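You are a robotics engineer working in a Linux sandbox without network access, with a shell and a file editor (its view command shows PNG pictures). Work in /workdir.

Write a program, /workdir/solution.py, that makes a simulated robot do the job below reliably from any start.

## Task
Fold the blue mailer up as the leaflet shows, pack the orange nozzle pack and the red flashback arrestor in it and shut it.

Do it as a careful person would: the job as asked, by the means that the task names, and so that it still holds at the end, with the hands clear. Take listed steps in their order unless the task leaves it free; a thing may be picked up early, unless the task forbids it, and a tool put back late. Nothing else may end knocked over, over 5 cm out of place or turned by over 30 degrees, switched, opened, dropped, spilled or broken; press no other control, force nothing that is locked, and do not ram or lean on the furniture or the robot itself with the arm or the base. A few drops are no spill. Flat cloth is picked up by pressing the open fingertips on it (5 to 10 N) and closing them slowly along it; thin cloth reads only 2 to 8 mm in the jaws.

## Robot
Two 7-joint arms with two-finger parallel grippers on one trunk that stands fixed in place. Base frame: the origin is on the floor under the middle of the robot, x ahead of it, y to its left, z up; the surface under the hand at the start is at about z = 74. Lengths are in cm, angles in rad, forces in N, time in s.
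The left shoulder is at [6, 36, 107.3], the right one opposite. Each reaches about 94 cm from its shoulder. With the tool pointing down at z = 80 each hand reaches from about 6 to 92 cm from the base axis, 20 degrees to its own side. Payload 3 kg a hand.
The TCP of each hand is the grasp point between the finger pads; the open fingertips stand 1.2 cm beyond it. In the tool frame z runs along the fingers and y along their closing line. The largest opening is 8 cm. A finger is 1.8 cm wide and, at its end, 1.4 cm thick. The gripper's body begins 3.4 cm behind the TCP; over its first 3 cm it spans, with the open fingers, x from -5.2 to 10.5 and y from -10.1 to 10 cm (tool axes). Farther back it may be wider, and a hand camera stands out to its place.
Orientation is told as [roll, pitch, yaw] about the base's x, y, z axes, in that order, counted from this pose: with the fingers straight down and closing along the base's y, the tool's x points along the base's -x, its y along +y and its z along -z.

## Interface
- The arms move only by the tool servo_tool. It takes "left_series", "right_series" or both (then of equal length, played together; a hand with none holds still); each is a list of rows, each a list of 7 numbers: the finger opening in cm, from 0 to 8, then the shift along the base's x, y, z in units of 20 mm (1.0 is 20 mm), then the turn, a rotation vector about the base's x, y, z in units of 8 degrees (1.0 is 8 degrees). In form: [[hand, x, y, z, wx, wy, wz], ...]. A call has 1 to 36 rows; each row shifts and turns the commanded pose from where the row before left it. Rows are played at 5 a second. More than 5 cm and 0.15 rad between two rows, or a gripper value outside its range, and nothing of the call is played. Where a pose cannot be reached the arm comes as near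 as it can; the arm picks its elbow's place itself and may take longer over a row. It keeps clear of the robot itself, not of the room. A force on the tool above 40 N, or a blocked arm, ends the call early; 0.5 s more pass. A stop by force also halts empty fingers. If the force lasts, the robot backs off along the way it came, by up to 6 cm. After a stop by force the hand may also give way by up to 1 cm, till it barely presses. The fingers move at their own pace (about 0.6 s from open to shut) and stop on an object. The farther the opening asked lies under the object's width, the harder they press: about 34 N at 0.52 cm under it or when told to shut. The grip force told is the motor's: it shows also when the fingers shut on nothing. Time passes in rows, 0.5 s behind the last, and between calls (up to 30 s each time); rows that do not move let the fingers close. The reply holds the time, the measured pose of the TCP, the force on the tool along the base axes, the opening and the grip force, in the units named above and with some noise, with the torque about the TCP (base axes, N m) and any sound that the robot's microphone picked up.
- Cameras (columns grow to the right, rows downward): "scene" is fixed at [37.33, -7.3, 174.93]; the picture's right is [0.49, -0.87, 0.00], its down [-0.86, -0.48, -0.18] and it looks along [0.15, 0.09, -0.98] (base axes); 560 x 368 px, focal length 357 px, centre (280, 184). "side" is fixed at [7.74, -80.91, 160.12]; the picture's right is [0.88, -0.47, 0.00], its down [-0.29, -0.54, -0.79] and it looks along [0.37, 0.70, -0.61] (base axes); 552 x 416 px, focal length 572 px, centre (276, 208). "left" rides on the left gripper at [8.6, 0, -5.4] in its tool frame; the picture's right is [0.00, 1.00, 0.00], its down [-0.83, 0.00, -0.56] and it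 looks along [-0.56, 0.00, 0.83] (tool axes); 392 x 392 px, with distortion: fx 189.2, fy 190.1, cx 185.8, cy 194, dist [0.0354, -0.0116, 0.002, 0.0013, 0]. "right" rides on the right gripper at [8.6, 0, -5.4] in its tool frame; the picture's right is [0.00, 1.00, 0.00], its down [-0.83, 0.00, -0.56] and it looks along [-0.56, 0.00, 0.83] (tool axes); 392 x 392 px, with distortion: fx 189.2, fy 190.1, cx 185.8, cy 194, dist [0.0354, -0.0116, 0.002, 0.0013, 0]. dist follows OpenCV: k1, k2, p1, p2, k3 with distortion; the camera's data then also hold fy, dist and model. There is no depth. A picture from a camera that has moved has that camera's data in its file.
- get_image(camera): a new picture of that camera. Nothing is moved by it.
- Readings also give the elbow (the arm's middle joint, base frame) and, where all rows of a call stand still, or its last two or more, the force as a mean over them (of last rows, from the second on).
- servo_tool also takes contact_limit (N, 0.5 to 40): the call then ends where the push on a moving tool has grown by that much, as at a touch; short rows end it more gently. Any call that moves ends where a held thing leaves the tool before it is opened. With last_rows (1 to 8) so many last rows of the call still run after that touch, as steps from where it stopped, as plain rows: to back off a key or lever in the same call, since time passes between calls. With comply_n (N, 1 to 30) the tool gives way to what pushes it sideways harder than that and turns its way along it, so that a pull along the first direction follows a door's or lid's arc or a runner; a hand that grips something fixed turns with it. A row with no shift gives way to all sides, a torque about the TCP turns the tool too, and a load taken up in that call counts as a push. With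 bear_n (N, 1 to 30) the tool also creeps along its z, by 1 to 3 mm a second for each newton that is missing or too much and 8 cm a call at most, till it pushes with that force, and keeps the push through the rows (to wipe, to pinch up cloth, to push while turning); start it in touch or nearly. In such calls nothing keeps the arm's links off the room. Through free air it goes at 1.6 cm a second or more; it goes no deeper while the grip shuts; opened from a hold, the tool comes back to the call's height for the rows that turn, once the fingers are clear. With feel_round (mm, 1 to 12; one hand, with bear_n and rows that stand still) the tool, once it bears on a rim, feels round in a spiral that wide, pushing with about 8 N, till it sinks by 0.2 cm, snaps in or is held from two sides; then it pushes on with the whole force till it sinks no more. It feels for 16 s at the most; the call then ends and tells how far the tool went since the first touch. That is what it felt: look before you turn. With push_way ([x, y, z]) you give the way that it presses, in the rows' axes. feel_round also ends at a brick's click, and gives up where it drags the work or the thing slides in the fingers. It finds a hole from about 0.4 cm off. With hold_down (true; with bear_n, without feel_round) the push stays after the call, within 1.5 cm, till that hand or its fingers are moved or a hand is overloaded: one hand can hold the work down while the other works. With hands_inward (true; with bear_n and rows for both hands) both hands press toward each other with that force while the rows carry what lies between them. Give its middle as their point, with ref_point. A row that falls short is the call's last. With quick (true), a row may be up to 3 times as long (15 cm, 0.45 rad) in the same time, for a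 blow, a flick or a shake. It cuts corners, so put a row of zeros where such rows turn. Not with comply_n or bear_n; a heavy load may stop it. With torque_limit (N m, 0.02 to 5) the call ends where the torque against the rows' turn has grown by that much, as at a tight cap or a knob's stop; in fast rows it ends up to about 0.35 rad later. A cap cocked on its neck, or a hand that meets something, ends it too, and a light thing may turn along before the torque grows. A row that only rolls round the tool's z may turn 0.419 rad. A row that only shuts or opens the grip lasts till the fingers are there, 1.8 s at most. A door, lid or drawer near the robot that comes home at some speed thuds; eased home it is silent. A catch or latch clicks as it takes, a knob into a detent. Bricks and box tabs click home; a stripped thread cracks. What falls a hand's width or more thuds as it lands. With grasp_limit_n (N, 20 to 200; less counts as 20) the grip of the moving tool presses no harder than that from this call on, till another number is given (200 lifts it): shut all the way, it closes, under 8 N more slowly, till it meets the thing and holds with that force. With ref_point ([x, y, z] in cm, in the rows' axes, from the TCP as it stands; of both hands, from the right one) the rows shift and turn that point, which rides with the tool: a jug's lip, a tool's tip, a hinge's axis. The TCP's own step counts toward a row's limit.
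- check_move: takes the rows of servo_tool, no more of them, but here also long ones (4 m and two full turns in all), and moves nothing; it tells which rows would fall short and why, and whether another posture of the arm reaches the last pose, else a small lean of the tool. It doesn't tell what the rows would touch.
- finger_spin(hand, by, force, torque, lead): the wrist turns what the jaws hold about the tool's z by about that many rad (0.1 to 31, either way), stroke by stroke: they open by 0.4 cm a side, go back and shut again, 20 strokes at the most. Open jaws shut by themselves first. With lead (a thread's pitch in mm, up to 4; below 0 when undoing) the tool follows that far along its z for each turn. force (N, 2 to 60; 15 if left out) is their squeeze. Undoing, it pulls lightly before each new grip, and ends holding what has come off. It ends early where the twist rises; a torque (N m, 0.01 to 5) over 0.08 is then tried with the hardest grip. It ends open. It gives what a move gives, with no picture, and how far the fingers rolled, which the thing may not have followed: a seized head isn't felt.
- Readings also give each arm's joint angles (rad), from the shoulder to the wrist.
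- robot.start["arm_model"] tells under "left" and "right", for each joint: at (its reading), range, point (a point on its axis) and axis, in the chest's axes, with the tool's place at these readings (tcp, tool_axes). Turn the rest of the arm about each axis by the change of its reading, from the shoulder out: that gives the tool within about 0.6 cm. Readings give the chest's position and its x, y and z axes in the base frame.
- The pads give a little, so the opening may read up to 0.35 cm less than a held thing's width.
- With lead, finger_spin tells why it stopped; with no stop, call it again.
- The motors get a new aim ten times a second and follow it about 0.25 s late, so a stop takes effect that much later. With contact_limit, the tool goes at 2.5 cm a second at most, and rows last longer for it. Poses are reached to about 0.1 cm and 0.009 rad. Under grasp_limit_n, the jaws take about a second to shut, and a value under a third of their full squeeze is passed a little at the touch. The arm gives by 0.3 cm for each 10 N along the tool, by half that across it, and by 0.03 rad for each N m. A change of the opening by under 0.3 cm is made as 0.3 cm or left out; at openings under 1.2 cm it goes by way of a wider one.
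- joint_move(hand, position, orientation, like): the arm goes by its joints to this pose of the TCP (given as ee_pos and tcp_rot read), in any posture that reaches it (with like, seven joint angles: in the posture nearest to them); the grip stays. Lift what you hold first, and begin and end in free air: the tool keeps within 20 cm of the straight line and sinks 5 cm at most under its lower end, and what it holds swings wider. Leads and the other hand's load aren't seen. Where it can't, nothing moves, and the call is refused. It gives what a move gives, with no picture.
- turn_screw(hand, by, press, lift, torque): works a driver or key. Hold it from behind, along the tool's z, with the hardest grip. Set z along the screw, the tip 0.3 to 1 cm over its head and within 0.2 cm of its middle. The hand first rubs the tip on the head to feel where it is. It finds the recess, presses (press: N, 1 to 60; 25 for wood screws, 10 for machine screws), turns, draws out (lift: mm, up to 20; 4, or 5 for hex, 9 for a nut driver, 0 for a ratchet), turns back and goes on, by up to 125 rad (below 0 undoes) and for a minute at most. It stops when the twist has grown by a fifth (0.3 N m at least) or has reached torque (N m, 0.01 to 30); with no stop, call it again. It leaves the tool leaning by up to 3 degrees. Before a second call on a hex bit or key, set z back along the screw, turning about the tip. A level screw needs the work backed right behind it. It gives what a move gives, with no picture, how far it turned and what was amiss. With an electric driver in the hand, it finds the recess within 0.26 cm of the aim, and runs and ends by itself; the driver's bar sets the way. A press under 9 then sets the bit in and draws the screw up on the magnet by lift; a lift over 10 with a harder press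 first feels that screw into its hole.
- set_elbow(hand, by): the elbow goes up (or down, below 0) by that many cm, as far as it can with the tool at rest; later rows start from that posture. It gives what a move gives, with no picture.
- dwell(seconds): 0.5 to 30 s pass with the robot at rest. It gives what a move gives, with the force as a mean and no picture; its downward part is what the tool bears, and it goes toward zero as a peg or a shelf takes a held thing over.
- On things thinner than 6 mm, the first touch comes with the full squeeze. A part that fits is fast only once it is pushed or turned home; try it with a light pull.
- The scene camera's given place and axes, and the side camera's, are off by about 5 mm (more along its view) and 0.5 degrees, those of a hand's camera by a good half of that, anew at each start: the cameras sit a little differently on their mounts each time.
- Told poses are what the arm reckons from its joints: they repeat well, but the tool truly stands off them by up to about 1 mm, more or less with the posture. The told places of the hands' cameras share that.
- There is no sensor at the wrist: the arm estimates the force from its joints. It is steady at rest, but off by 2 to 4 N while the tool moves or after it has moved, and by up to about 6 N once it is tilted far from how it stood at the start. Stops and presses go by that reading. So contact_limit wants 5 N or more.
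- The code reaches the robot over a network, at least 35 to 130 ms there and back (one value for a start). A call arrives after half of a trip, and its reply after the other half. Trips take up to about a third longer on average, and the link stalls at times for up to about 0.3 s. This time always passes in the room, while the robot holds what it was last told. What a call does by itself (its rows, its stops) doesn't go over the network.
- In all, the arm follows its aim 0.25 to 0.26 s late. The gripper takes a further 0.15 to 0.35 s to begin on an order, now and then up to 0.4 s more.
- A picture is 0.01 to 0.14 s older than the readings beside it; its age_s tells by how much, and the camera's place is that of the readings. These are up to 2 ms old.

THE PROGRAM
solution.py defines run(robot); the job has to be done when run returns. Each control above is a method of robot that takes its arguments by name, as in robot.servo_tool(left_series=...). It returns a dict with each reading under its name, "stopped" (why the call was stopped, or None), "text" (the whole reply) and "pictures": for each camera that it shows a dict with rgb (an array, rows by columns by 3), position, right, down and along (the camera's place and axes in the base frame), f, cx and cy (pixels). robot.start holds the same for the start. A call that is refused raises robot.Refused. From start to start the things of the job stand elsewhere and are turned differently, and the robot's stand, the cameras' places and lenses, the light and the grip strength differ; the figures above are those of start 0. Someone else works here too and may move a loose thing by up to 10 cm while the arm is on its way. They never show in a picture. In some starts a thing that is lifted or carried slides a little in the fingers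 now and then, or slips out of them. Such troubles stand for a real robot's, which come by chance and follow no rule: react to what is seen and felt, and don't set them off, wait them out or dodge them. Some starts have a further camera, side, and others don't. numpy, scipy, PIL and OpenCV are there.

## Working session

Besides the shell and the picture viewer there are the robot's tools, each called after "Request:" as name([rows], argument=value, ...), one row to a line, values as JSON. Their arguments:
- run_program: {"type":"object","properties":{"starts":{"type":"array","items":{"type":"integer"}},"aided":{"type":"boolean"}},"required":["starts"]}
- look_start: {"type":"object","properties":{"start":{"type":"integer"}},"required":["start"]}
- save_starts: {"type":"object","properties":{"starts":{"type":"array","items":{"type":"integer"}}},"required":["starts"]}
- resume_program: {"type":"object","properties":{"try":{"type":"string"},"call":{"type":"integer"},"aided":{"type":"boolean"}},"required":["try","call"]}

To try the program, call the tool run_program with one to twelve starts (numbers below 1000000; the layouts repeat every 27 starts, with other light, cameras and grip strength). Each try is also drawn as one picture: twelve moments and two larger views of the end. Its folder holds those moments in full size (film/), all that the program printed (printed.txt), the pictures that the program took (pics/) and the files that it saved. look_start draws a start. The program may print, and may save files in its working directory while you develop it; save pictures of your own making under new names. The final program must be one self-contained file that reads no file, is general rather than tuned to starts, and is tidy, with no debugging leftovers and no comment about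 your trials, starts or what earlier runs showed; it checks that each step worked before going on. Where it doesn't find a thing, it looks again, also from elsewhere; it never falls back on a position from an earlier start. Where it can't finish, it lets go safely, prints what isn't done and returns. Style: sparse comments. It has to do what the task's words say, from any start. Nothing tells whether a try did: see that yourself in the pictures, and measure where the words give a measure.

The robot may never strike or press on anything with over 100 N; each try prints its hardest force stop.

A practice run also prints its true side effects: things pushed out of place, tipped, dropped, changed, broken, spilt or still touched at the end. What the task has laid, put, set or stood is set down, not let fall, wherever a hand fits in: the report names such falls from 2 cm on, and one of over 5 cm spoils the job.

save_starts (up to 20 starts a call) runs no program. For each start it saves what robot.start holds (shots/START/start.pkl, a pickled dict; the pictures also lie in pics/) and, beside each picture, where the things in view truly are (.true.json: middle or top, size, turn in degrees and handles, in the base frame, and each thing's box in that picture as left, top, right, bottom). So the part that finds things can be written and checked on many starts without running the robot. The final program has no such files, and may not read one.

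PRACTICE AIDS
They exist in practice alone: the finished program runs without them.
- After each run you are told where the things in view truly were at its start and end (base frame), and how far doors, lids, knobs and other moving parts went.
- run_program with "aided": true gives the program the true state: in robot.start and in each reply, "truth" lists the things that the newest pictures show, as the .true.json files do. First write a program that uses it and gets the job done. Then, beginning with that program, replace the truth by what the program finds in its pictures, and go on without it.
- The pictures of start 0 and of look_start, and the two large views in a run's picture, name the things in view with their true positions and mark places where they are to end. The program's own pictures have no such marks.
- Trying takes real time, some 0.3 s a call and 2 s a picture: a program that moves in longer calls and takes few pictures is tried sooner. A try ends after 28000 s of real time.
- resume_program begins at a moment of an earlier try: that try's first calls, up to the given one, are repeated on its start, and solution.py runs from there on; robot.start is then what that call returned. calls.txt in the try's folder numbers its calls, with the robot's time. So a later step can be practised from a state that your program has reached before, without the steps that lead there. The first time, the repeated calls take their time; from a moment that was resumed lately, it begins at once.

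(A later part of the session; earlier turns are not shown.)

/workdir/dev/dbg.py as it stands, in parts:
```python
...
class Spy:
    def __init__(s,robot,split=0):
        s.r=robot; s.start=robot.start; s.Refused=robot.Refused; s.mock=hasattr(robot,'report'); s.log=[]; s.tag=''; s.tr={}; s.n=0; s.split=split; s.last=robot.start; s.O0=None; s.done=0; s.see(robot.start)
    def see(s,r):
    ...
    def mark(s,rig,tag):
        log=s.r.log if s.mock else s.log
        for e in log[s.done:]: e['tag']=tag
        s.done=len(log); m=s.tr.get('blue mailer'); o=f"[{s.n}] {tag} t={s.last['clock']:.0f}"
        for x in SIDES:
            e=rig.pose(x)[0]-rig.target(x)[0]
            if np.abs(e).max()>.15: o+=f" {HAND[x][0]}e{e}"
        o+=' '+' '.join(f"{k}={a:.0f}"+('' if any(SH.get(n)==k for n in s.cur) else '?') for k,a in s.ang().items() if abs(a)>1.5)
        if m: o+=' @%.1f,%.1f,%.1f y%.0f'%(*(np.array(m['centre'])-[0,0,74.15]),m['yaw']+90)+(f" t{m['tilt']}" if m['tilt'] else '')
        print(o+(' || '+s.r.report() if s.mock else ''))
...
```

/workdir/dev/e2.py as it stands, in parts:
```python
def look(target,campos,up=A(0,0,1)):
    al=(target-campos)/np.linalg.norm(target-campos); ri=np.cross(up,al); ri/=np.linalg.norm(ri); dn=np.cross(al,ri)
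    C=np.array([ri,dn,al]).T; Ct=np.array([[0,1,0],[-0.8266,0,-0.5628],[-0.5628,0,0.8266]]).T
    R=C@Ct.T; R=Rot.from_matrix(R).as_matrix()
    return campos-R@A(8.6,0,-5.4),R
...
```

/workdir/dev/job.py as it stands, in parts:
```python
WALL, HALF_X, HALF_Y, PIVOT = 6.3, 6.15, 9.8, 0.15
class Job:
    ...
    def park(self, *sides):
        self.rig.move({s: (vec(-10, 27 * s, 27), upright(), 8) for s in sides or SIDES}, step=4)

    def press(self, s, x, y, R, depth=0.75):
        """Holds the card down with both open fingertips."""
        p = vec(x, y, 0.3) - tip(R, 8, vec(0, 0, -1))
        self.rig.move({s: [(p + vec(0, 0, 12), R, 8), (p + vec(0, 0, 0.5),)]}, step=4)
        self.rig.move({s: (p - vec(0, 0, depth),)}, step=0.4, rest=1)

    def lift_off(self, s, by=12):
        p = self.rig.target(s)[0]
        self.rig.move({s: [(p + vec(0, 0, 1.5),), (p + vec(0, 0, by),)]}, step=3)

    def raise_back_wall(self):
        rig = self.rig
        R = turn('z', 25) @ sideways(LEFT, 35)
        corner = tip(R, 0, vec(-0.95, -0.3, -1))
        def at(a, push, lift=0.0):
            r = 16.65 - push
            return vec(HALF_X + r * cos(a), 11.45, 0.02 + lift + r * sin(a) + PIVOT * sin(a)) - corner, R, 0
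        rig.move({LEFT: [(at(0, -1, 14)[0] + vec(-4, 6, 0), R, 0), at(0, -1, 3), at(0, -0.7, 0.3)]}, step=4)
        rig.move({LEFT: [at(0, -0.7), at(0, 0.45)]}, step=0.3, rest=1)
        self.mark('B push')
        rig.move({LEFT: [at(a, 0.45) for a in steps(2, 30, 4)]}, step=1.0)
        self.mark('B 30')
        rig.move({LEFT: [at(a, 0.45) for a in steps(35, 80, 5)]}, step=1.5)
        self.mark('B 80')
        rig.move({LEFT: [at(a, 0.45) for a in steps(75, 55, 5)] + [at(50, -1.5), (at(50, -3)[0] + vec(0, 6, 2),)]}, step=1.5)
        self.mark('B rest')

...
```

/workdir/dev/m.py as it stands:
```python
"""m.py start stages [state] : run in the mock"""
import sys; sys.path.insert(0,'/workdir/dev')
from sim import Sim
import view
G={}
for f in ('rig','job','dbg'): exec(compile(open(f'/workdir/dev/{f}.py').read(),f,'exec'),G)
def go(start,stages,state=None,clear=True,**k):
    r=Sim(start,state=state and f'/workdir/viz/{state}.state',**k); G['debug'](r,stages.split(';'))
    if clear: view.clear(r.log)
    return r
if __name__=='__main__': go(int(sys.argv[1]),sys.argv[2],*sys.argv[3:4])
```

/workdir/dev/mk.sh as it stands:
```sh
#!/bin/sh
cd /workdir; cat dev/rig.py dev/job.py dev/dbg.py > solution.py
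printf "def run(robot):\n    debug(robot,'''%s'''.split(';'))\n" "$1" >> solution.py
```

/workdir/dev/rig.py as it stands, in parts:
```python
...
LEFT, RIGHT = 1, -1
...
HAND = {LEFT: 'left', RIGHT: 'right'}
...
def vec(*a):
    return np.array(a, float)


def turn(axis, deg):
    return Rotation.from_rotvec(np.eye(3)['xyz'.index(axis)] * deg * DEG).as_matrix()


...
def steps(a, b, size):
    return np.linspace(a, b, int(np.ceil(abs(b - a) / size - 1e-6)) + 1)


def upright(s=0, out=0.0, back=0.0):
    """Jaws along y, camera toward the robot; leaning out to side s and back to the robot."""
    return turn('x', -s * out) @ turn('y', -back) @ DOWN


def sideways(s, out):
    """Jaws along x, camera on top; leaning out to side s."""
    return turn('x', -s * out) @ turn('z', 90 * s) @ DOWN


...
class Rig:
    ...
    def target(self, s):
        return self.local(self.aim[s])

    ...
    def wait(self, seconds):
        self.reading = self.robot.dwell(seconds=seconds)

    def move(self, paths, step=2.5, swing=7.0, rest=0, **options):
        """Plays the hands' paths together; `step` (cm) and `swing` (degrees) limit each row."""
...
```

```bash
cd /workdir; python3 - <<'E'
import re
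s=open('dev/job.py').read()
a=s.index('    def raise_back_wall'); 
s=s[:a]+'''    def prime_back_wall(self):
        """Lifts the lid by the rear edge of its left wing, so that a finger fits under it."""
        rig = self.rig
        R = turn('z', 25) @ sideways(LEFT, 35)
        corner = tip(R, 0, vec(-0.95, -0.3, -1))
        def at(a, push, lift=0.0):
            r = 16.65 - push
            return vec(HALF_X + r * cos(a), 11.45, 0.02 + lift + r * sin(a) + PIVOT * sin(a)) - corner, R, 0
        rig.move({LEFT: [(at(0, -1, 14)[0] + vec(-4, 6, 0), R, 0), at(0, -1, 3), at(0, -0.7, 0.3)]}, step=4)
        rig.move({LEFT: [at(0, -0.7), at(0, 0.4)]}, step=0.3, rest=1)
        self.mark('B push')
        rig.move({LEFT: [at(a, 0.4) for a in steps(2, 42, 4)]}, step=1.0)
        self.mark('B 42')
        rig.move({LEFT: [at(a, 0.4) for a in steps(38, 22, 4)] + [at(20, -1.2), (at(20, -1.5)[0] + vec(0, 9, 3),)]}, step=1.5)
        self.mark('B rest')

    def wing_pose(self, s, wall, lid, roll=None):
        """Hand on the lid's wing, for these angles of the back wall and of the lid to the table."""
        hinge = vec(HALF_X + WALL * cos(wall), 12.6 * s, PIVOT + WALL * sin(wall))
        return hinge + 7.3 * vec(cos(lid), 0, sin(lid)), turn('y', 90 - lid if roll is None else roll) @ sideways(s, 55)

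    def crease_back_wall(self, goal=152):
        rig = self.rig
        R = turn('y', 25) @ sideways(LEFT, 55)
        rig.move({LEFT: [(vec(17, 21, 9), R, 8), (vec(17, 19, 4.8),), (vec(17, 12.6, 4.8),)]})
        self.mark('B under')
        path = []
        for a in steps(20, 62, 6):
            g = np.interp(a, (20, 62), (8, 1.5))
            path.append((self.wing_pose(LEFT, a - 3, a + 3)[0], R, g))
        rig.move({LEFT: path}, step=1.2)
        self.mark('B scoop')
        rig.move({LEFT: (None, None, 0)}, rest=3)
        self.mark('B grip')
        lid = lambda b: min(b + 6, 100)
        rig.move({LEFT: [self.wing_pose(LEFT, b, lid(b)) for b in steps(59, 135, 6)]}, step=1.2)
        self.mark('B 135')
        for b in steps(140, goal, 4):
            rig.move({LEFT: self.wing_pose(LEFT, b, 100)}, step=0.3, rest=1)
            self.mark(f'B {b:.0f}')
        rig.wait(8)
        rig.move({LEFT: [self.wing_pose(LEFT, b, np.interp(b, (88, goal), (68, 100))) for b in steps(goal, 88, 6)]}, step=1.2)
        rig.move({LEFT: (None, None, 3)}, rest=3)
        p, R = rig.target(LEFT)
        rig.move({LEFT: (p - 7 * R[:, 2],)})
        self.mark('B free')

    def back_wall(self):
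        self.park()
        self.look()
        self.press(RIGHT, -4.2, 0, upright(back=22))
        self.mark('hold')
        self.prime_back_wall()
        self.crease_back_wall()
        self.lift_off(RIGHT)
        self.park()
        self.mark('parked')
'''
open('dev/job.py','w').write(s)
E
time python3 dev/m.py 0 back_wall
```

```text
[3] hold t=6 re[ 0.   -0.    0.74]  @47.5,8.0,0.0 y0 || r.tip+|floor=11 r.tip-|floor=11
[5] B push t=12 le[0.34 0.05 0.01] re[-0.01 -0.    0.74]  @47.5,8.0,0.0 y0 || l.tip+|lW=8 r.tip+|floor=11 r.tip-|floor=11
[6] B 42 t=17 re[-0.03 -0.01  0.74] B=29 Lid=18 lW=5 @47.5,8.0,0.0 y0 || l.tip+|lW=8 r.tip+|floor=11 r.tip-|floor=11
[7] B rest t=20 re[-0.03 -0.01  0.74] B=10 Lid=5 @47.5,8.0,0.0 y0 || l.tip+|lW=6 r.tip+|floor=11 r.tip-|floor=11
[8] B under t=23 re[-0.02 -0.01  0.74] B=12 Lid=6 @47.5,8.0,0.0 y0 || l.tip-|lW=0.3 r.tip+|floor=11 r.tip-|floor=11
[9] B scoop t=26 re[-0.02 -0.01  0.74] B=50 Lid=16 lW=4 @47.5,8.0,0.0 y0 || l.tip-|lW=1.5 r.tip+|floor=11 r.tip-|floor=11
[10] B grip t=28 le[0.15 0.03 0.04] re[-0.02 -0.01  0.74] B=57 Lid=9 @47.4,8.0,0.0 y0 || l.tip+|lW=21 l.tip-|lW=24 r.tip+|floor=11 r.tip-|floor=11
[11] B 135 t=32 le[0.08 0.02 0.23] re[-0.03 -0.01  0.74] B=131 Lid=-30 lBe=-2 rBe=-2 @47.4,8.0,0.0 y0 || floor|lBe=7 floor|rBe=7 l.tip+|lW=22 l.tip-|lW=23 lO|lBe=4 r.tip+|floor=12 r.tip-|floor=11 rO|rBe=4
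[12] B 140 t=33 le[0.09 0.01 0.27] re[-0.03 -0.01  0.74] B=135 Lid=-33 lBe=-4 rBe=-4 @47.4,8.0,0.0 y0 || floor|lBe=19 floor|rBe=19 l.tip+|lW=18 l.tip-|lW=23 lO|lBe=8 r.tip+|floor=11 r.tip-|floor=11 rO|rBe=8
[13] B 144 t=34 le[0.09 0.01 0.33] re[-0.03 -0.01  0.74] B=137 Lid=-35 lBe=-5 lW=2 rBe=-5 @47.4,8.0,0.0 y0 || floor|lBe=32 floor|rBe=32 l.tip+|lW=18 l.tip-|lW=23 lO|lBe=10 r.tip+|floor=11 r.tip-|floor=11 rO|rBe=10
[14] B 148 t=36 le[0.1  0.01 0.4 ] re[-0.03 -0.01  0.74] B=138 Lid=-36 lBe=-7 lW=2 rBe=-7 @47.4,8.0,0.0 y0 || floor|lBe=50 floor|rBe=50 l.tip+|lW=20 l.tip-|lW=25 lO|lBe=12 r.tip+|floor=11 r.tip-|floor=11 rO|rBe=12
[15] B 152 t=37 le[0.1  0.01 0.48] re[-0.03 -0.01  0.74] B=140 Lid=-36 lBe=-9 lW=3 rBe=-9 @47.4,8.0,0.0 y0 || floor|lBe=71 floor|rBe=71 l.tip+|lW=23 l.tip-|lW=30 lO|lBe=13 r.tip+|floor=12 r.tip-|floor=11 rO|rBe=13
[19] B free t=43 re[-0.03 -0.01  0.74] B=77 Lid=-20 @47.4,8.0,0.0 y0 || floor|lBe=55 floor|rBe=55 l.tip+|lW=24 l.tip-|lW=31 lO|lBe=12 r.tip+|floor=13 r.tip-|floor=13 rO|rBe=12
[21] parked t=48 B=77 Lid=-20 @47.4,8.0,0.0 y0 || 
== done back_wall calls 21
  clr B 135 r.l6b|T=0.5
  clr B 140 r.l6b|T=0.1
  clr B 144 r.l6b|T=-0.3
  clr B 148 r.l6b|T=-0.6
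  clr B 152 r.l6b|T=-0.9
  clr B free r.l6b|T=-0.9
real	0m13.834s
user	0m13.772s
sys	0m0.096s
```

```bash
cd /workdir; sed -i 's/self.press(RIGHT, -4.2, 0, upright(back=22))/self.press(RIGHT, -4.2, 0, upright(back=28))/; s/def crease_back_wall(self, goal=152)/def crease_back_wall(self, goal=160)/' dev/job.py; sh dev/mk.sh back_wall; python3 -m py_compile solution.py
```

```text
(no output)
```

Request:
run_program(starts=[0], aided=true)

```text
start 0: the program crashed; ended at 6 s after 3 calls; force stops 0; side effects: mailer is still touched; picture: runs/017_start0/film.png
truly, at the start (base frame, cm): blue mailer middle [47.5, 8.0, 74.1], turned -90.0 degrees; orange nozzle pack middle [52.2, 41.3, 74.9], turned 89.0 degrees; blue mailer inside top [47.9, 8.0, 74.3], turned -90.0 degrees; red flashback arrestor middle [57.6, -24.7, 75.0], turned -64.0 degrees; blue mailer left inner wall middle [47.5, 27.9, 74.1], turned to 0.0 degrees (shut 90.0, open 0.0); blue mailer left wall top middle [47.5, 24.5, 74.1], turned to 0.0 degrees (shut 90.0, open 0.0); blue mailer right wall top middle [47.5, -8.5, 74.1], turned to 0.0 degrees (shut 90.0, open 0.0); blue mailer right outer wall middle [47.5, -5.0, 74.1], turned to 0.0 degrees (shut 90.0, open 0.0); blue mailer right inner wall middle [47.5, -11.9, 74.1], turned to 0.0 degrees (shut 90.0, open 0.0); blue mailer left outer wall middle [47.5, 21.0, 74.1], turned to 0.0 degrees (shut 90.0, open 0.0); blue mailer left front ear middle [38.3, 20.3, 74.1], turned to -0.0 degrees (shut 90.0, open 0.0); blue mailer right back ear middle [56.7, -4.2, 74.1], turned to 0.0 degrees (shut 90.0, open 0.0); blue mailer right front ear middle [38.3, -4.2, 74.1], turned to -0.0 degrees (shut 90.0, open 0.0);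 blue mailer left back ear middle [56.7, 20.3, 74.1], turned to 0.0 degrees (shut 90.0, open 0.0); blue mailer back wall middle [56.8, 8.0, 74.1], turned to -0.0 degrees (shut 90.0, open 0.0); blue mailer front wall middle [38.2, 8.0, 74.1], turned to 0.0 degrees (shut 90.0, open 0.0)
truly, at the end (base frame, cm): blue mailer middle [47.5, 8.0, 74.1], turned -90.0 degrees; orange nozzle pack middle [52.2, 41.3, 74.9], turned 89.0 degrees; blue mailer inside top [47.9, 8.0, 74.3], turned -90.0 degrees; red flashback arrestor middle [57.6, -24.7, 75.0], turned -64.0 degrees; blue mailer front wall middle [38.2, 8.0, 74.1], turned to 0.0 degrees (shut 90.0, open 0.0); blue mailer back wall middle [56.8, 8.0, 74.1], turned to -0.0 degrees (shut 90.0, open 0.0); blue mailer right front ear middle [38.3, -4.2, 74.1], turned to 0.0 degrees (shut 90.0, open 0.0); blue mailer left front ear middle [38.3, 20.3, 74.1], turned to 0.0 degrees (shut 90.0, open 0.0); blue mailer right outer wall middle [47.5, -5.0, 74.1], turned to 0.0 degrees (shut 90.0, open 0.0); blue mailer left outer wall middle [47.5, 21.0, 74.1], turned to 0.0 degrees (shut 90.0, open 0.0); blue mailer right wall top middle [47.5, -8.5, 74.2], turned to -0.0 degrees (shut 90.0, open 0.0); blue mailer left wall top middle [47.5, 24.5, 74.2], turned to -0.0 degrees (shut 90.0, open 0.0); blue mailer right back ear middle [56.7, -4.2, 74.2], turned to 0.0 degrees (shut 90.0, open 0.0); blue mailer left back ear middle [56.7, 20.3, 74.1], turned to 0.0 degrees (shut 90.0, open 0.0); blue mailer right inner wall middle [47.5, -11.9, 74.2], turned to -0.0 degrees (shut 90.0, open 0.0); blue mailer left inner wall middle [47.5, 27.9, 74.2], turned to -0.0 degrees (shut 90.0, open 0.0)
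truly, parts that move: blue mailer left inner wall turns from 90 (shut) to 0 (open) degrees: 0 at the start, 0 to 0 on the way, -0 at the end; blue mailer left wall top turns from 90 (shut) to 0 (open) degrees: 0 at the start, 0 to 0 on the way, -0 at the end; blue mailer right wall top turns from 90 (shut) to 0 (open) degrees: 0 at the start, 0 to 0 on the way, -0 at the end; blue mailer right outer wall turns from 90 (shut) to 0 (open) degrees: 0 at the start, 0 to 0 on the way, 0 at the end; blue mailer right inner wall turns from 90 (shut) to 0 (open) degrees: 0 at the start, 0 to 0 on the way, -0 at the end; blue mailer left outer wall turns from 90 (shut) to 0 (open) degrees: 0 at the start, 0 to 0 on the way, 0 at the end; blue mailer left front ear turns from 90 (shut) to 0 (open) degrees: -0 at the start, -0 to -0 on the way, 0 at the end; blue mailer right back ear turns from 90 (shut) to 0 (open) degrees: 0 at the start, 0 to 0 on the way, 0 at the end
Traceback (most recent call last):
  File "solution.py", line 234, in debug
    eval('job.'+st) if '(' in st else getattr(job,st)()
                                      ~~~~~~~~~~~~~~~^^
  File "solution.py", line 187, in back_wall
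    self.mark('hold')
    ~~~~~~~~~^^^^^^^^
  File "solution.py", line 230, in <lambda>
    spy=Spy(robot); Job.mark=lambda j,t:spy.mark(j.rig,t); Job.look=truth_look
                                        ~~~~~~~~^^^^^^^^^
  File "solution.py", line 219, in mark
    for e in log[s.done:]: e['tag']=tag
             ~~~^^^^^^^^^
TypeError: 'function' object is not subscriptable

During handling of the above exception, another exception occurred:

Traceback (most recent call last):
  File "solution.py", line 242, in run
    debug(robot,'''back_wall'''.split(';'))
    ~~~~~^^^^^^^^^^^^^^^^^^^^^^^^^^^^^^^^^^
  File "solution.py", line 240, in debug
    pickle.dump(robot.log if spy.mock else spy.log,open('/workdir/viz/mock.pkl' if spy.mock else 'log.pkl','wb'))
    ~~~~~~~~~~~^^^^^^^^^^^^^^^^^^^^^^^^^^^^^^^^^^^^^^^^^^^^^^^^^^^^^^^^^^^^^^^^^^^^^^^^^^^^^^^^^^^^^^^^^^^^^^^^^^
AttributeError: Can't get local object 'Robot.__getattr__.<locals>.call'
```

```bash
cd /workdir; sed -i "s/s.mock=hasattr(robot,'report')/s.mock=type(robot).__name__=='Sim'/" dev/dbg.py; sh dev/mk.sh back_wall; python3 -m py_compile solution.py
```

```text
(no output)
```

Request:
run_program(starts=[0], aided=true)

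```text
start 0: the program ran to its end; ended at 62 s after 23 calls; force stops 0; side effects: none; picture: runs/018_start0/film.png
truly, at the start (base frame, cm): blue mailer middle [47.5, 8.0, 74.1], turned -90.0 degrees; orange nozzle pack middle [52.2, 41.3, 74.9], turned 89.0 degrees; blue mailer inside top [47.9, 8.0, 74.3], turned -90.0 degrees; red flashback arrestor middle [57.6, -24.7, 75.0], turned -64.0 degrees; blue mailer left inner wall middle [47.5, 27.9, 74.1], turned to 0.0 degrees (shut 90.0, open 0.0); blue mailer left wall top middle [47.5, 24.5, 74.1], turned to 0.0 degrees (shut 90.0, open 0.0); blue mailer right wall top middle [47.5, -8.5, 74.1], turned to 0.0 degrees (shut 90.0, open 0.0); blue mailer right outer wall middle [47.5, -5.0, 74.1], turned to 0.0 degrees (shut 90.0, open 0.0); blue mailer right inner wall middle [47.5, -11.9, 74.1], turned to 0.0 degrees (shut 90.0, open 0.0); blue mailer left outer wall middle [47.5, 21.0, 74.1], turned to 0.0 degrees (shut 90.0, open 0.0); blue mailer left front ear middle [38.3, 20.3, 74.1], turned to -0.0 degrees (shut 90.0, open 0.0); blue mailer right back ear middle [56.7, -4.2, 74.1], turned to 0.0 degrees (shut 90.0, open 0.0); blue mailer right front ear middle [38.3, -4.2, 74.1], turned to -0.0 degrees (shut 90.0, open 0.0); blue mailer left back ear middle [56.7, 20.3, 74.1], turned to 0.0 degrees (shut 90.0, open 0.0); blue mailer back wall middle [56.8, 8.0, 74.1], turned to -0.0 degrees (shut 90.0, open 0.0); blue mailer front wall middle [38.2, 8.0, 74.1], turned to 0.0 degrees (shut 90.0, open 0.0)
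truly, at the end (base frame, cm): blue mailer middle [47.4, 8.1, 74.2], turned -90.0 degrees; orange nozzle pack middle [52.2, 41.3, 74.9], turned 89.0 degrees; blue mailer inside top [47.8, 8.1, 74.3], turned -90.0 degrees; red flashback arrestor middle [57.6, -24.7, 75.0], turned -64.0 degrees; blue mailer left inner wall middle [47.4, 28.0, 74.2], turned to -0.0 degrees (shut 90.0, open 0.0); blue mailer right inner wall middle [47.5, -11.8, 74.2], turned to -0.0 degrees (shut 90.0, open 0.0); blue mailer left wall top middle [47.4, 24.6, 74.2], turned to -0.0 degrees (shut 90.0, open 0.0); blue mailer right wall top middle [47.5, -8.4, 74.2], turned to -0.0 degrees (shut 90.0, open 0.0); blue mailer left front ear middle [38.2, 20.3, 74.2], turned to 0.0 degrees (shut 90.0, open 0.0); blue mailer right front ear middle [38.3, -4.2, 74.2], turned to 0.0 degrees (shut 90.0, open 0.0); blue mailer left outer wall middle [47.4, 21.1, 74.2], turned to 0.0 degrees (shut 90.0, open 0.0); blue mailer right outer wall middle [47.5, -4.9, 74.2], turned to 0.0 degrees (shut 90.0, open 0.0); blue mailer left back ear middle [56.6, 20.4, 74.2], turned to -0.0 degrees (shut 90.0, open 0.0); blue mailer right back ear middle [56.7, -4.1, 74.2], turned to -0.0 degrees (shut 90.0, open 0.0); blue mailer front wall middle [38.2, 8.1, 74.2], turned to 0.1 degrees (shut 90.0, open 0.0); blue mailer left lid wing middle [66.0, 19.2, 74.3], turned to -0.0 degrees (shut 90.0, open 0.0)
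truly, parts that move: blue mailer left inner wall turns from 90 (shut) to 0 (open) degrees: 0 at the start, 0 to 0 on the way, -0 at the end; blue mailer left wall top turns from 90 (shut) to 0 (open) degrees: 0 at the start, 0 to 0 on the way, -0 at the end; blue mailer right wall top turns from 90 (shut) to 0 (open) degrees: 0 at the start, 0 to 0 on the way, -0 at the end; blue mailer right outer wall turns from 90 (shut) to 0 (open) degrees: 0 at the start, 0 to 0 on the way, 0 at the end; blue mailer right inner wall turns from 90 (shut) to 0 (open) degrees: 0 at the start, 0 to 0 on the way, -0 at the end; blue mailer left outer wall turns from 90 (shut) to 0 (open) degrees: 0 at the start, 0 to 0 on the way, 0 at the end; blue mailer left front ear turns from 90 (shut) to 0 (open) degrees: -0 at the start, -0 to -0 on the way, 0 at the end; blue mailer right back ear turns from 90 (shut) to 0 (open) degrees: 0 at the start, 0 to 0 on the way, -0 at the end
[3] hold t=6 re[ 0.02 -0.01  0.72]  @47.5,8.0,-0.1 y0
[5] B push t=13 le[0.2  0.03 0.18] re[-0.02  0.01  0.72]  @47.5,8.1,-0.1 y0
[6] B 42 t=18 le[ 0.06 -0.1   0.19] re[-0.03  0.02  0.72]  @47.5,8.1,-0.1 y0
[7] B rest t=21 re[-0.03  0.03  0.72]  @47.5,8.1,-0.1 y0
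[8] B under t=24 re[-0.03  0.03  0.72]  @47.5,8.1,-0.1 y0
[9] B scoop t=28 re[-0.03  0.04  0.72]  @47.5,8.1,-0.1 y0
[10] B grip t=30 re[-0.03  0.04  0.72]  @47.5,8.1,-0.1 y0
[11] B 135 t=34 re[-0.03  0.04  0.71]  @47.5,8.1,-0.1 y0
[12] B 140 t=35 re[-0.03  0.04  0.71]  @47.5,8.1,-0.1 y0
[13] B 144 t=37 re[-0.03  0.04  0.71]  @47.5,8.1,-0.1 y0
[14] B 148 t=38 re[-0.03  0.04  0.71]  @47.5,8.1,-0.1 y0
[15] B 152 t=39 re[-0.03  0.04  0.71]  @47.5,8.1,-0.1 y0
[16] B 156 t=40 re[-0.03  0.04  0.71]  @47.5,8.1,-0.1 y0
[17] B 160 t=41 re[-0.03  0.05  0.71]  @47.5,8.1,-0.1 y0
[21] B free t=56 re[-0.03  0.06  0.71]  @47.5,8.1,-0.1 y0
[23] parked t=62  @47.4,8.1,0.0 y0
== done back_wall calls 23
```

View /workdir/runs/018_start0/film.png

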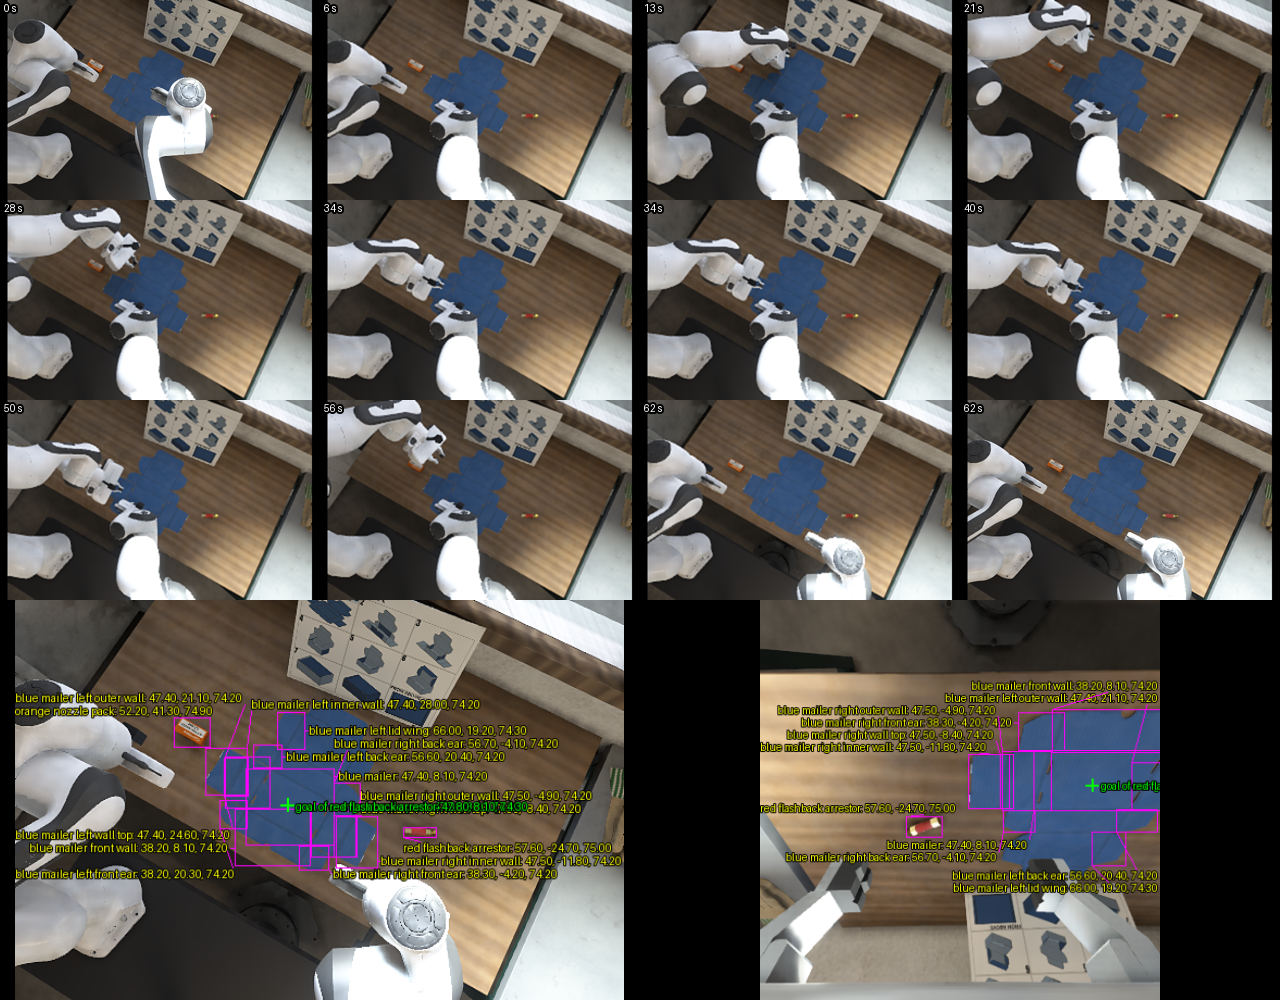

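```bash
cd /workdir; cat dev/lib.py | head -80; cat dev/e7.py; cat runs/018_start0/calls.txt | cut -c1-200 | head -8
```

```text
import numpy as np, cv2, time
from scipy.spatial.transform import Rotation as Rot
np.set_printoptions(precision=2, suppress=True, linewidth=200)
R0=np.diag([-1.,1,-1])
D=np.pi/180
def rx(a): return Rot.from_rotvec([a*D,0,0]).as_matrix()
def ry(a): return Rot.from_rotvec([0,a*D,0]).as_matrix()
def rz(a): return Rot.from_rotvec([0,0,a*D]).as_matrix()
def A(*a): return np.array(a,float)
SH={'blue mailer front wall':'F','blue mailer back wall':'B','blue mailer lid':'Lid','blue mailer tuck flap':'T'}
for s,c in (('left','l'),('right','r')):
    SH.update({f'blue mailer {s} front ear':c+'Fe',f'blue mailer {s} back ear':c+'Be',f'blue mailer {s} outer wall':c+'O',f'blue mailer {s} wall top':c+'T',f'blue mailer {s} inner wall':c+'I',f'blue mailer {s} lid wing':c+'W'})
class Bot:
    quiet=False
    def __init__(s,robot):
        s.r=robot; s.last=robot.start; s.cmd={}; s.g={}; s.n=0
        s.tr={}
        s.upd(robot.start)
        for h in ('left','right'):
            if h+'_ee_pos' in s.last: s.sync(h); s.g[h]=min(8,max(0,s.last[h+'_grip_width']))
    def upd(s,r):
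        if 'left_ee_pos' in r: s.last=r
        s.cur={t['name']:t for t in r.get('truth',[])}
        s.tr.update(s.cur)
    def pose(s,h):
        return np.array(s.last[h+'_ee_pos']), Rot.from_euler('xyz',s.last[h+'_tcp_rot']).as_matrix()@R0
    def F(s,h): return np.array(s.last.get(h+'_mean force',s.last[h+'_wrist_force']))
    def sync(s,h): s.cmd[h]=s.pose(h)
    def call(s,name,**k):
        r=getattr(s.r,name)(**k); s.n+=1; s.upd(r); return r
    def pic(s,*cams):
        out={}; cur={}
        for c in cams:
            out[c]=s.call('get_image',camera=c)['pictures'][c]; cur.update(s.cur)
        s.cur=cur
        return out
    def jm(s,h,p,R,like=None):
        k={} if like is None else {'like':list(like)}
        s.call('joint_move',hand=h,position=[float(x) for x in p],orientation=[float(x) for x in Rot.from_matrix(R@R0).as_euler('xyz')],**k)
        s.cmd[h]=(np.array(p,float),R)
    def go(s,left=None,right=None,v=2.0,w=6.0,hold=0,**kw):
        """left/right: lists of (p,R,g) waypoints, played together."""
        paths={h:(P if isinstance(P,list) else [P]) for h,P in (('left',left),('right',right)) if P is not None}
        n=max(len(P) for P in paths.values())
        rows={h:[] for h in paths}; poses={h:[] for h in paths}
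        cur={h:(s.cmd[h][0],s.cmd[h][1],s.g[h]) for h in paths}
        for i in range(n):
            tg={}; m=1
            for h,P in paths.items():
                q=tuple(P[min(i,len(P)-1)])+(None,None)
                p=cur[h][0] if q[0] is None else np.array(q[0],float); R=cur[h][1] if q[1] is None else q[1]; g=cur[h][2] if q[2] is None else q[2]
                rv=Rot.from_matrix(R@cur[h][1].T).as_rotvec(); tg[h]=(p,R,g,rv)
                m=max(m,int(np.ceil(np.linalg.norm(p-cur[h][0])/v-1e-6)),int(np.ceil(np.linalg.norm(rv)/D/w-1e-6)))
            for h in paths:
                p,R,g,rv=tg[h]; p0,Rr,g0=cur[h]
                for j in range(m):
                    rows[h].append([float(g)]+[float(x) for x in (p-p0)/m/2]+[float(x) for x in rv/m/D/8])
                    poses[h].append((p0+(p-p0)*(j+1)/m,Rot.from_rotvec(rv*(j+1)/m).as_matrix()@Rr,g))
                cur[h]=(p,R,g)
        for h in paths:
            for j in range(hold): rows[h].append([float(cur[h][2])]+[0.]*6); poses[h].append(cur[h])
        N=len(next(iter(rows.values())))
        for a in range(0,N,36):
            r=s.call('servo_tool',**{h+'_series':rows[h][a:a+36] for h in paths},**kw)
            for h in paths:
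                q=poses[h][min(a+36,N)-1]; s.cmd[h]=q[:2]; s.g[h]=q[2]
            if r['stopped'] or 'bear_n' in kw:
                for h in paths: s.sync(h)
            if r['stopped']:
                s.quiet or print('  STOP',r['stopped'][:90]); return r['stopped']
            ex=[l for l in r['text'].split('\n') if not l.startswith(('left_','right_','clock','chest','left joints','right joints','stops so far'))]
            if ex: print('  NOTE',ex)
    def st(s,tag='',hands=('left','right')):
        o=f"[{s.n}] {tag} t={s.last['clock']}"
        for h in hands:
            o+=f" | {h[0]} p{s.pose(h)[0]-s.O} e{s.pose(h)[0]-s.cmd[h][0]} F{s.F(h)} g{s.last[h+'_grip_width']}"
        print(o)
    def ang(s,tag=''):
        m=s.cur.get('blue mailer')
        print('   ',tag,' '.join(f"{SH[k]}={s.cur[k]['now']:.0f}" for k in SH if k in s.cur and abs(s.cur[k]['now'])>0.5), (m['centre'],m['yaw'],m['tilt']) if m else '')
def tips(R,g): return np.array([[x,s*(g/2+y),1.22] for x in(-.9,.9) for s in(-1,1) for y in (0,1.43)])@R.T
def run(robot):
    b=Bot(robot); b.O=A(0,0,74)
    def frame():
        b.pic('scene'); m=b.tr['blue mailer']; c=m['centre']; b.O=A(c[0],c[1],74.0); b.ang(); return b.O,rz(m['yaw']+90)
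    O,Q=frame()
    Rl=Q@rx(-42)@rz(90)@R0; Rr=Q@rx(38)@rz(-90)@R0
    hp=O+Q@A(11,4,0.3+tipz(Rl,8))
    def at(a,r=5.2):
        n=Q@A(-np.sin(a*D),0,-np.cos(a*D)); c=O+Q@A(-6.15-r*np.cos(a*D),-4,.15+r*np.sin(a*D))+.15*n
        T=tips(Rr,0); k=T[np.argmin(T@(Q@A(-1,0,1)))]
        return (c-k,Rr,0)
    b.go(left=[(hp+A(0,8,14),Rl,8),(hp+A(0,0,.6),)],right=[(at(40)[0]+A(-2,-8,10),Rr,0),(at(40)[0]+A(-1,0,0),)],v=3,hold=1)
    b.go(left=(hp-A(0,0,.6),),v=.3,hold=2); b.st('hold')
    for amax,hold in ((130,0),(140,0),(150,0),(160,0),(170,0),(178,0),(178,10)):
        b.go(right=[at(a) for a in range(50,amax,8)]+[at(amax)],v=1,hold=2); b.st(f'a{amax}'); b.ang()
        if hold: b.call('dwell',seconds=hold)
        b.go(right=[at(a) for a in range(amax,45,-8)],v=1,hold=2); b.ang('REST')
    b.go(left=(hp+A(0,10,16),),right=(at(40)[0]+A(-2,-10,12),),v=3); frame(); b.pic('side')
1 1.4 s servo_tool
2 4.5 s servo_tool
3 6.2 s servo_tool
4 11.2 s servo_tool
5 13.0 s servo_tool
6 17.8 s servo_tool
7 21.2 s servo_tool
8 24.0 s servo_tool
```

```bash
cd /workdir; python3 - <<'E'
s=open('dev/job.py').read()
s=s.replace("""        rig.move({LEFT: [at(0, -0.7), at(0, 0.4)]}, step=0.3, rest=1)
        self.mark('B push')
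        rig.move({LEFT: [at(a, 0.4) for a in steps(2, 42, 4)]}, step=1.0)""","""        self.mark('B near')
        rig.move({LEFT: [at(0, -0.7, -0.3)]}, step=0.3, rest=1)
        self.mark('B down')
        rig.move({LEFT: [at(0, 0.6, -0.3)]}, step=0.3, rest=1)
        self.mark('B push')
        rig.move({LEFT: [at(a, 0.6, -0.3) for a in steps(2, 10, 2)]}, step=1.0)
        self.mark('B 10')
        rig.move({LEFT: [at(a, 0.6, -0.3) for a in steps(14, 42, 4)]}, step=1.0)""")
s=s.replace("at(a, 0.4) for a in steps(38, 22, 4)","at(a, 0.6, -0.3) for a in steps(38, 22, 4)")
open('dev/job.py','w').write(s)
s=open('dev/dbg.py').read()
s=s.replace("if np.abs(e).max()>.15: o+=f\" {HAND[x][0]}e{e}\"","if np.abs(e).max()>.1 and np.abs(e-s.e.get(x,0)).max()>.05: o+=f\" {HAND[x][0]}e\"+','.join('%.2f'%v for v in e)\n            s.e[x]=e").replace("s.r=robot; s.start","s.e={}; s.r=robot; s.start")
open('dev/dbg.py','w').write(s)
E
sh dev/mk.sh back_wall; python3 -m py_compile solution.py
```

```text
(no output)
```

Request:
run_program(starts=[0], aided=true)

```text
start 0: the program ran to its end; ended at 64 s after 25 calls; force stops 0; side effects: none; picture: runs/019_start0/film.png
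truly, at the start (base frame, cm): blue mailer middle [47.5, 8.0, 74.1], turned -90.0 degrees; orange nozzle pack middle [52.2, 41.3, 74.9], turned 89.0 degrees; blue mailer inside top [47.9, 8.0, 74.3], turned -90.0 degrees; red flashback arrestor middle [57.6, -24.7, 75.0], turned -64.0 degrees; blue mailer left inner wall middle [47.5, 27.9, 74.1], turned to 0.0 degrees (shut 90.0, open 0.0); blue mailer left wall top middle [47.5, 24.5, 74.1], turned to 0.0 degrees (shut 90.0, open 0.0); blue mailer right wall top middle [47.5, -8.5, 74.1], turned to 0.0 degrees (shut 90.0, open 0.0); blue mailer right outer wall middle [47.5, -5.0, 74.1], turned to 0.0 degrees (shut 90.0, open 0.0); blue mailer right inner wall middle [47.5, -11.9, 74.1], turned to 0.0 degrees (shut 90.0, open 0.0); blue mailer left outer wall middle [47.5, 21.0, 74.1], turned to 0.0 degrees (shut 90.0, open 0.0); blue mailer left front ear middle [38.3, 20.3, 74.1], turned to -0.0 degrees (shut 90.0, open 0.0); blue mailer right back ear middle [56.7, -4.2, 74.1], turned to 0.0 degrees (shut 90.0, open 0.0); blue mailer right front ear middle [38.3, -4.2, 74.1], turned to -0.0 degrees (shut 90.0, open 0.0); blue mailer left back ear middle [56.7, 20.3, 74.1], turned to 0.0 degrees (shut 90.0, open 0.0); blue mailer back wall middle [56.8, 8.0, 74.1], turned to -0.0 degrees (shut 90.0, open 0.0); blue mailer front wall middle [38.2, 8.0, 74.1], turned to 0.0 degrees (shut 90.0, open 0.0)
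truly, at the end (base frame, cm): blue mailer middle [47.2, 7.5, 74.2], turned -95.0 degrees; orange nozzle pack middle [52.2, 41.3, 74.9], turned 89.0 degrees; blue mailer inside top [47.6, 7.5, 74.3], turned -95.0 degrees; red flashback arrestor middle [57.6, -24.7, 75.0], turned -64.0 degrees; blue mailer right inner wall middle [45.6, -12.4, 74.2], turned to -0.0 degrees (shut 90.0, open 0.0); blue mailer right wall top middle [45.8, -9.0, 74.2], turned to -0.0 degrees (shut 90.0, open 0.0); blue mailer left inner wall middle [48.8, 27.3, 74.2], turned to -0.0 degrees (shut 90.0, open 0.0); blue mailer left front ear middle [39.0, 20.4, 74.2], turned to 0.1 degrees (shut 90.0, open 0.0); blue mailer right front ear middle [37.0, -4.0, 74.2], turned to 0.1 degrees (shut 90.0, open 0.0); blue mailer left wall top middle [48.5, 23.9, 74.2], turned to -0.0 degrees (shut 90.0, open 0.0); blue mailer right outer wall middle [46.1, -5.5, 74.2], turned to 0.2 degrees (shut 90.0, open 0.0); blue mailer left outer wall middle [48.2, 20.4, 74.2], turned to 0.0 degrees (shut 90.0, open 0.0); blue mailer right back ear middle [55.3, -5.5, 74.4], turned to -0.0 degrees (shut 90.0, open 0.0); blue mailer left back ear middle [57.3, 18.9, 74.4], turned to -0.0 degrees (shut 90.0, open 0.0); blue mailer front wall middle [37.9, 8.2, 74.2], turned to 0.2 degrees (shut 90.0, open 0.0); blue mailer right lid wing middle [64.7, -5.0, 75.5], turned to 0.0 degrees (shut 90.0, open 0.0)
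truly, parts that move: blue mailer left inner wall turns from 90 (shut) to 0 (open) degrees: 0 at the start, 0 to 0 on the way, -0 at the end; blue mailer left wall top turns from 90 (shut) to 0 (open) degrees: 0 at the start, 0 to 0 on the way, -0 at the end; blue mailer right wall top turns from 90 (shut) to 0 (open) degrees: 0 at the start, 0 to 0 on the way, -0 at the end; blue mailer right outer wall turns from 90 (shut) to 0 (open) degrees: 0 at the start, 0 to 0.2 on the way, 0.2 at the end; blue mailer right inner wall turns from 90 (shut) to 0 (open) degrees: 0 at the start, 0 to 0 on the way, -0 at the end; blue mailer left outer wall turns from 90 (shut) to 0 (open) degrees: 0 at the start, 0 to 0.1 on the way, 0 at the end; blue mailer left front ear turns from 90 (shut) to 0 (open) degrees: -0 at the start, -0 to 0.2 on the way, 0.1 at the end; blue mailer right back ear turns from 90 (shut) to 0 (open) degrees: 0 at the start, 0 to 0 on the way, -0 at the end
[3] hold t=6 re0.01,-0.00,0.72  @47.5,8.0,-0.1 y0
[4] B near t=11 le-0.01,-0.08,0.15  @47.5,8.0,-0.1 y0
[5] B down t=12 le-0.00,-0.00,0.27  @47.5,8.0,-0.1 y0
[6] B push t=14 le0.33,0.03,0.29 re-0.10,0.02,0.71  @47.4,8.1,-0.1 y0
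[7] B 10 t=16 le0.14,0.11,0.17 B=6 Lid=5 lW=4 @47.3,8.1,-0.1 y1
[8] B 42 t=20 le0.15,0.07,0.11 B=27 Lid=19 lW=12 @47.3,8.1,-0.1 y1
[9] B rest t=23 le0.02,0.03,0.12 B=5 Lid=19? @47.3,8.1,-0.1 y1
[10] B under t=26 le0.44,0.42,0.19 re-0.22,0.05,0.72 B=4 Lid=4 lW=2 @47.0,7.6,-0.1 y-4
[11] B scoop t=30 re-0.09,0.04,0.72 B=4 Lid=4? @47.1,7.5,-0.1 y-5
[12] B grip t=31 B=4 Lid=4? @47.1,7.5,-0.1 y-5
[13] B 135 t=36 le0.00,-0.05,0.11 B=4 Lid=4? @47.2,7.5,-0.1 y-5
[14] B 140 t=37 B=4 Lid=4? @47.2,7.5,-0.1 y-5
[15] B 144 t=38 B=4 Lid=4? @47.2,7.5,-0.1 y-5
[16] B 148 t=40 B=4 Lid=4? @47.2,7.5,-0.1 y-5
[17] B 152 t=41 B=4 Lid=4? @47.2,7.5,-0.1 y-5
[18] B 156 t=42 B=4 Lid=4? @47.2,7.5,-0.1 y-5
[19] B 160 t=43 le0.03,0.00,0.12 B=4 Lid=4? @47.2,7.5,-0.1 y-5
[23] B free t=58 B=4 Lid=4? @47.2,7.5,-0.1 y-5
[25] parked t=64 le0.16,0.01,-0.02 re0.02,-0.13,-0.01 B=5? Lid=4? @47.2,7.5,0.0 y-5
== done back_wall calls 25
```

```bash
cd /workdir; python3 - <<'E'
s=open('dev/job.py').read()
a=s.index("        self.mark('B near')"); b=s.index("    def wing_pose")
s=s[:a]+"""        rig.move({LEFT: [at(0, -0.7, -0.3), at(0, 0.6, -0.3)]}, step=0.3, rest=1)
        rig.move({LEFT: [at(a, 0.6, -0.3) for a in steps(2, 42, 4)]}, step=1.0)
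        self.mark('B 42')
        for a in (50, 58, 66):
            rig.move({LEFT: [at(a - 4, 0.6, -0.3), at(a, 0.6, -0.3)]}, step=1.2)
            self.mark(f'B {a}')
        rig.move({LEFT: [at(a, 0.6, -0.3) for a in steps(62, 40, 4)] + [at(36, -1.2), (at(36, -1.5)[0] + vec(0, 9, 3),)]}, step=1.5)
        self.mark('B rest')

"""+s[b:]
s=s.replace("r = 16.65 - push","r = 17.0 - push").replace("11.45","10.4")
s=s.replace("""        R = turn('y', 25) @ sideways(LEFT, 55)
        rig.move({LEFT: [(vec(17, 21, 9), R, 8), (vec(17, 19, 4.8),), (vec(17, 12.6, 4.8),)]})""","""        R = turn('y', 20) @ sideways(LEFT, 50)
        rig.move({LEFT: [(vec(16.5, 21, 9), R, 8), (vec(16.5, 19, 3.7),), (vec(16.5, 12.6, 3.7),)]})""")
s=s.replace("for a in steps(20, 62, 6):","for a in steps(20, 68, 6):").replace("(20, 62), (8, 1.5)","(20, 68), (8, 1.5)").replace("steps(59, 135, 6)","steps(65, 135, 6)")
open('dev/job.py','w').write(s)
E
python3 dev/m.py 0 back_wall | cut -c1-250; sh dev/mk.sh back_wall
```

```text
[3] hold t=6 re0.00,-0.00,0.74  @47.5,8.0,0.0 y0 || r.tip+|floor=11 r.tip-|floor=11
[6] B 42 t=17 re-0.05,-0.01,0.74 B=2 Lid=13 @47.4,8.0,0.0 y0 || l.tip+|lW=11 l.tip+|table=15 l.tip-|table=4 r.tip+|floor=12 r.tip-|floor=11
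[7] B 50 t=18 B=2 Lid=13 @47.4,8.0,0.0 y0 || r.tip+|floor=11 r.tip-|floor=11
[8] B 58 t=19 B=2 Lid=13 @47.4,8.0,0.0 y0 || r.tip+|floor=11 r.tip-|floor=11
[9] B 66 t=20 B=2 Lid=13 @47.4,8.0,0.0 y0 || r.tip+|floor=11 r.tip-|floor=11
[10] B rest t=24 B=2 Lid=13 @47.4,8.0,0.0 y0 || r.tip+|floor=11 r.tip-|floor=11
[11] B under t=26 B=4 Lid=15 @47.4,8.0,0.0 y0 || l.tip-|lW=0.5 r.tip+|floor=11 r.tip-|floor=11
[12] B scoop t=31 B=48 Lid=28 lW=7 @47.4,8.0,0.0 y0 || l.tip-|lW=1.8 r.tip+|floor=11 r.tip-|floor=11
[13] B grip t=32 le0.32,0.08,0.22 B=59 Lid=14 lW=2 @47.4,8.0,0.0 y0 || l.tip+|lW=24 l.tip-|lW=32 r.tip+|floor=11 r.tip-|floor=11
[14] B 135 t=36 le-0.01,0.05,0.31 B=132 Lid=-32 lBe=-2 rBe=-2 @47.4,8.0,0.0 y0 || floor|lBe=9 floor|rBe=9 l.tip+|lW=21 l.tip-|lW=26 lO|lBe=5 r.tip+|floor=11 r.tip-|floor=11 rO|rBe=5
[15] B 140 t=37 le0.06,0.05,0.32 B=136 Lid=-35 lBe=-5 rBe=-5 @47.4,8.0,0.0 y0 || floor|lBe=24 floor|rBe=24 l.tip+|lW=17 l.tip-|lW=21 lO|lBe=9 r.tip+|floor=11 r.tip-|floor=11 rO|rBe=9
[16] B 144 t=38 le0.07,0.04,0.37 B=137 Lid=-36 lBe=-6 rBe=-6 @47.4,8.0,0.0 y0 || floor|lBe=39 floor|rBe=39 l.tip+|lW=19 l.tip-|lW=24 lO|lBe=11 r.tip+|floor=11 r.tip-|floor=11 rO|rBe=11
[17] B 148 t=39 le0.07,0.03,0.44 B=139 Lid=-36 lBe=-7 lW=2 rBe=-7 @47.4,8.0,0.0 y0 || floor|lBe=57 floor|rBe=57 l.tip+|lW=20 l.tip-|lW=25 lO|lBe=12 r.tip+|floor=11 r.tip-|floor=11 rO|rBe=12
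[18] B 152 t=40 le0.08,0.03,0.52 B=140 Lid=-37 lBe=-9 lW=3 rBe=-9 @47.4,8.0,0.0 y0 || floor|lBe=77 floor|rBe=77 l.tip+|lW=22 l.tip-|lW=27 lO|lBe=13 r.tip+|floor=11 r.tip-|floor=11 rO|rBe=13
[19] B 156 t=42 le0.08,0.03,0.59 B=141 Lid=-37 lBe=-12 lW=4 rBe=-12 @47.4,8.0,-0.0 y0 || floor|lBe=99 floor|rBe=99 l.tip+|lW=25 l.tip-|lW=33 lO|lBe=13 r.tip+|floor=12 r.tip-|floor=11 rO|rBe=13
[20] B 160 t=43 le0.10,0.04,0.50 B=145 Lid=-41 lBe=-38 lW=4 rBe=-38 @47.4,8.0,0.0 y0 || floor|lBe=122 floor|rBe=122 l.tip+|lW=27 l.tip-|lW=35 lO|lBe=10 r.tip+|floor=12 r.tip-|floor=11 rO|rBe=10
[24] B free t=49 B=82 Lid=-25 lBe=-28 rBe=-28 @47.4,8.0,0.0 y0 || floor|lBe=48 floor|rBe=48 l.tip+|lW=22 l.tip-|lW=29 r.tip+|floor=14 r.tip-|floor=13
[26] parked t=54 B=81 Lid=-25 lBe=-28 rBe=-28 @47.4,8.0,0.0 y0 || 
== done back_wall calls 26
  clr hold J|r7=0.0
  clr B 42 J|r7=0.0
  clr B 50 J|r7=0.0
  clr B 58 J|r7=0.0
  clr B 66 J|r7=0.0
  clr B rest J|r7=0.0
  clr B under J|r7=0.0
  clr B scoop J|r7=0.0
  clr B grip J|r7=0.0
  clr B 135 J|r7=0.0 r.l6b|T=1.4
  clr B 140 J|r7=0.0 r.l6b|T=1.0
  clr B 144 J|r7=0.0 r.l6b|T=0.7
  clr B 148 J|r7=0.0 r.l6b|T=0.3
  clr B 152 r.l6b|T=-0.0 J|r7=0.0
  clr B 156 r.l6b|T=-0.4 J|r7=0.0
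  clr B 160 r.l6b|T=-0.6 J|r7=0.0
  clr B free r.l6b|T=-0.4 J|r7=0.0
  clr parked J|r7=0.1
```

```bash
cd /workdir; sed -i 's/upright(back=28)/upright(back=22)/; s/min(b + 6, 100)/min(b + 6, 95)/; s/LEFT, b, 100)/LEFT, b, 95)/; s/(68, 100)/(68, 95)/' dev/job.py; sh dev/mk.sh back_wall; python3 -m py_compile solution.py
```

```text
(no output)
```

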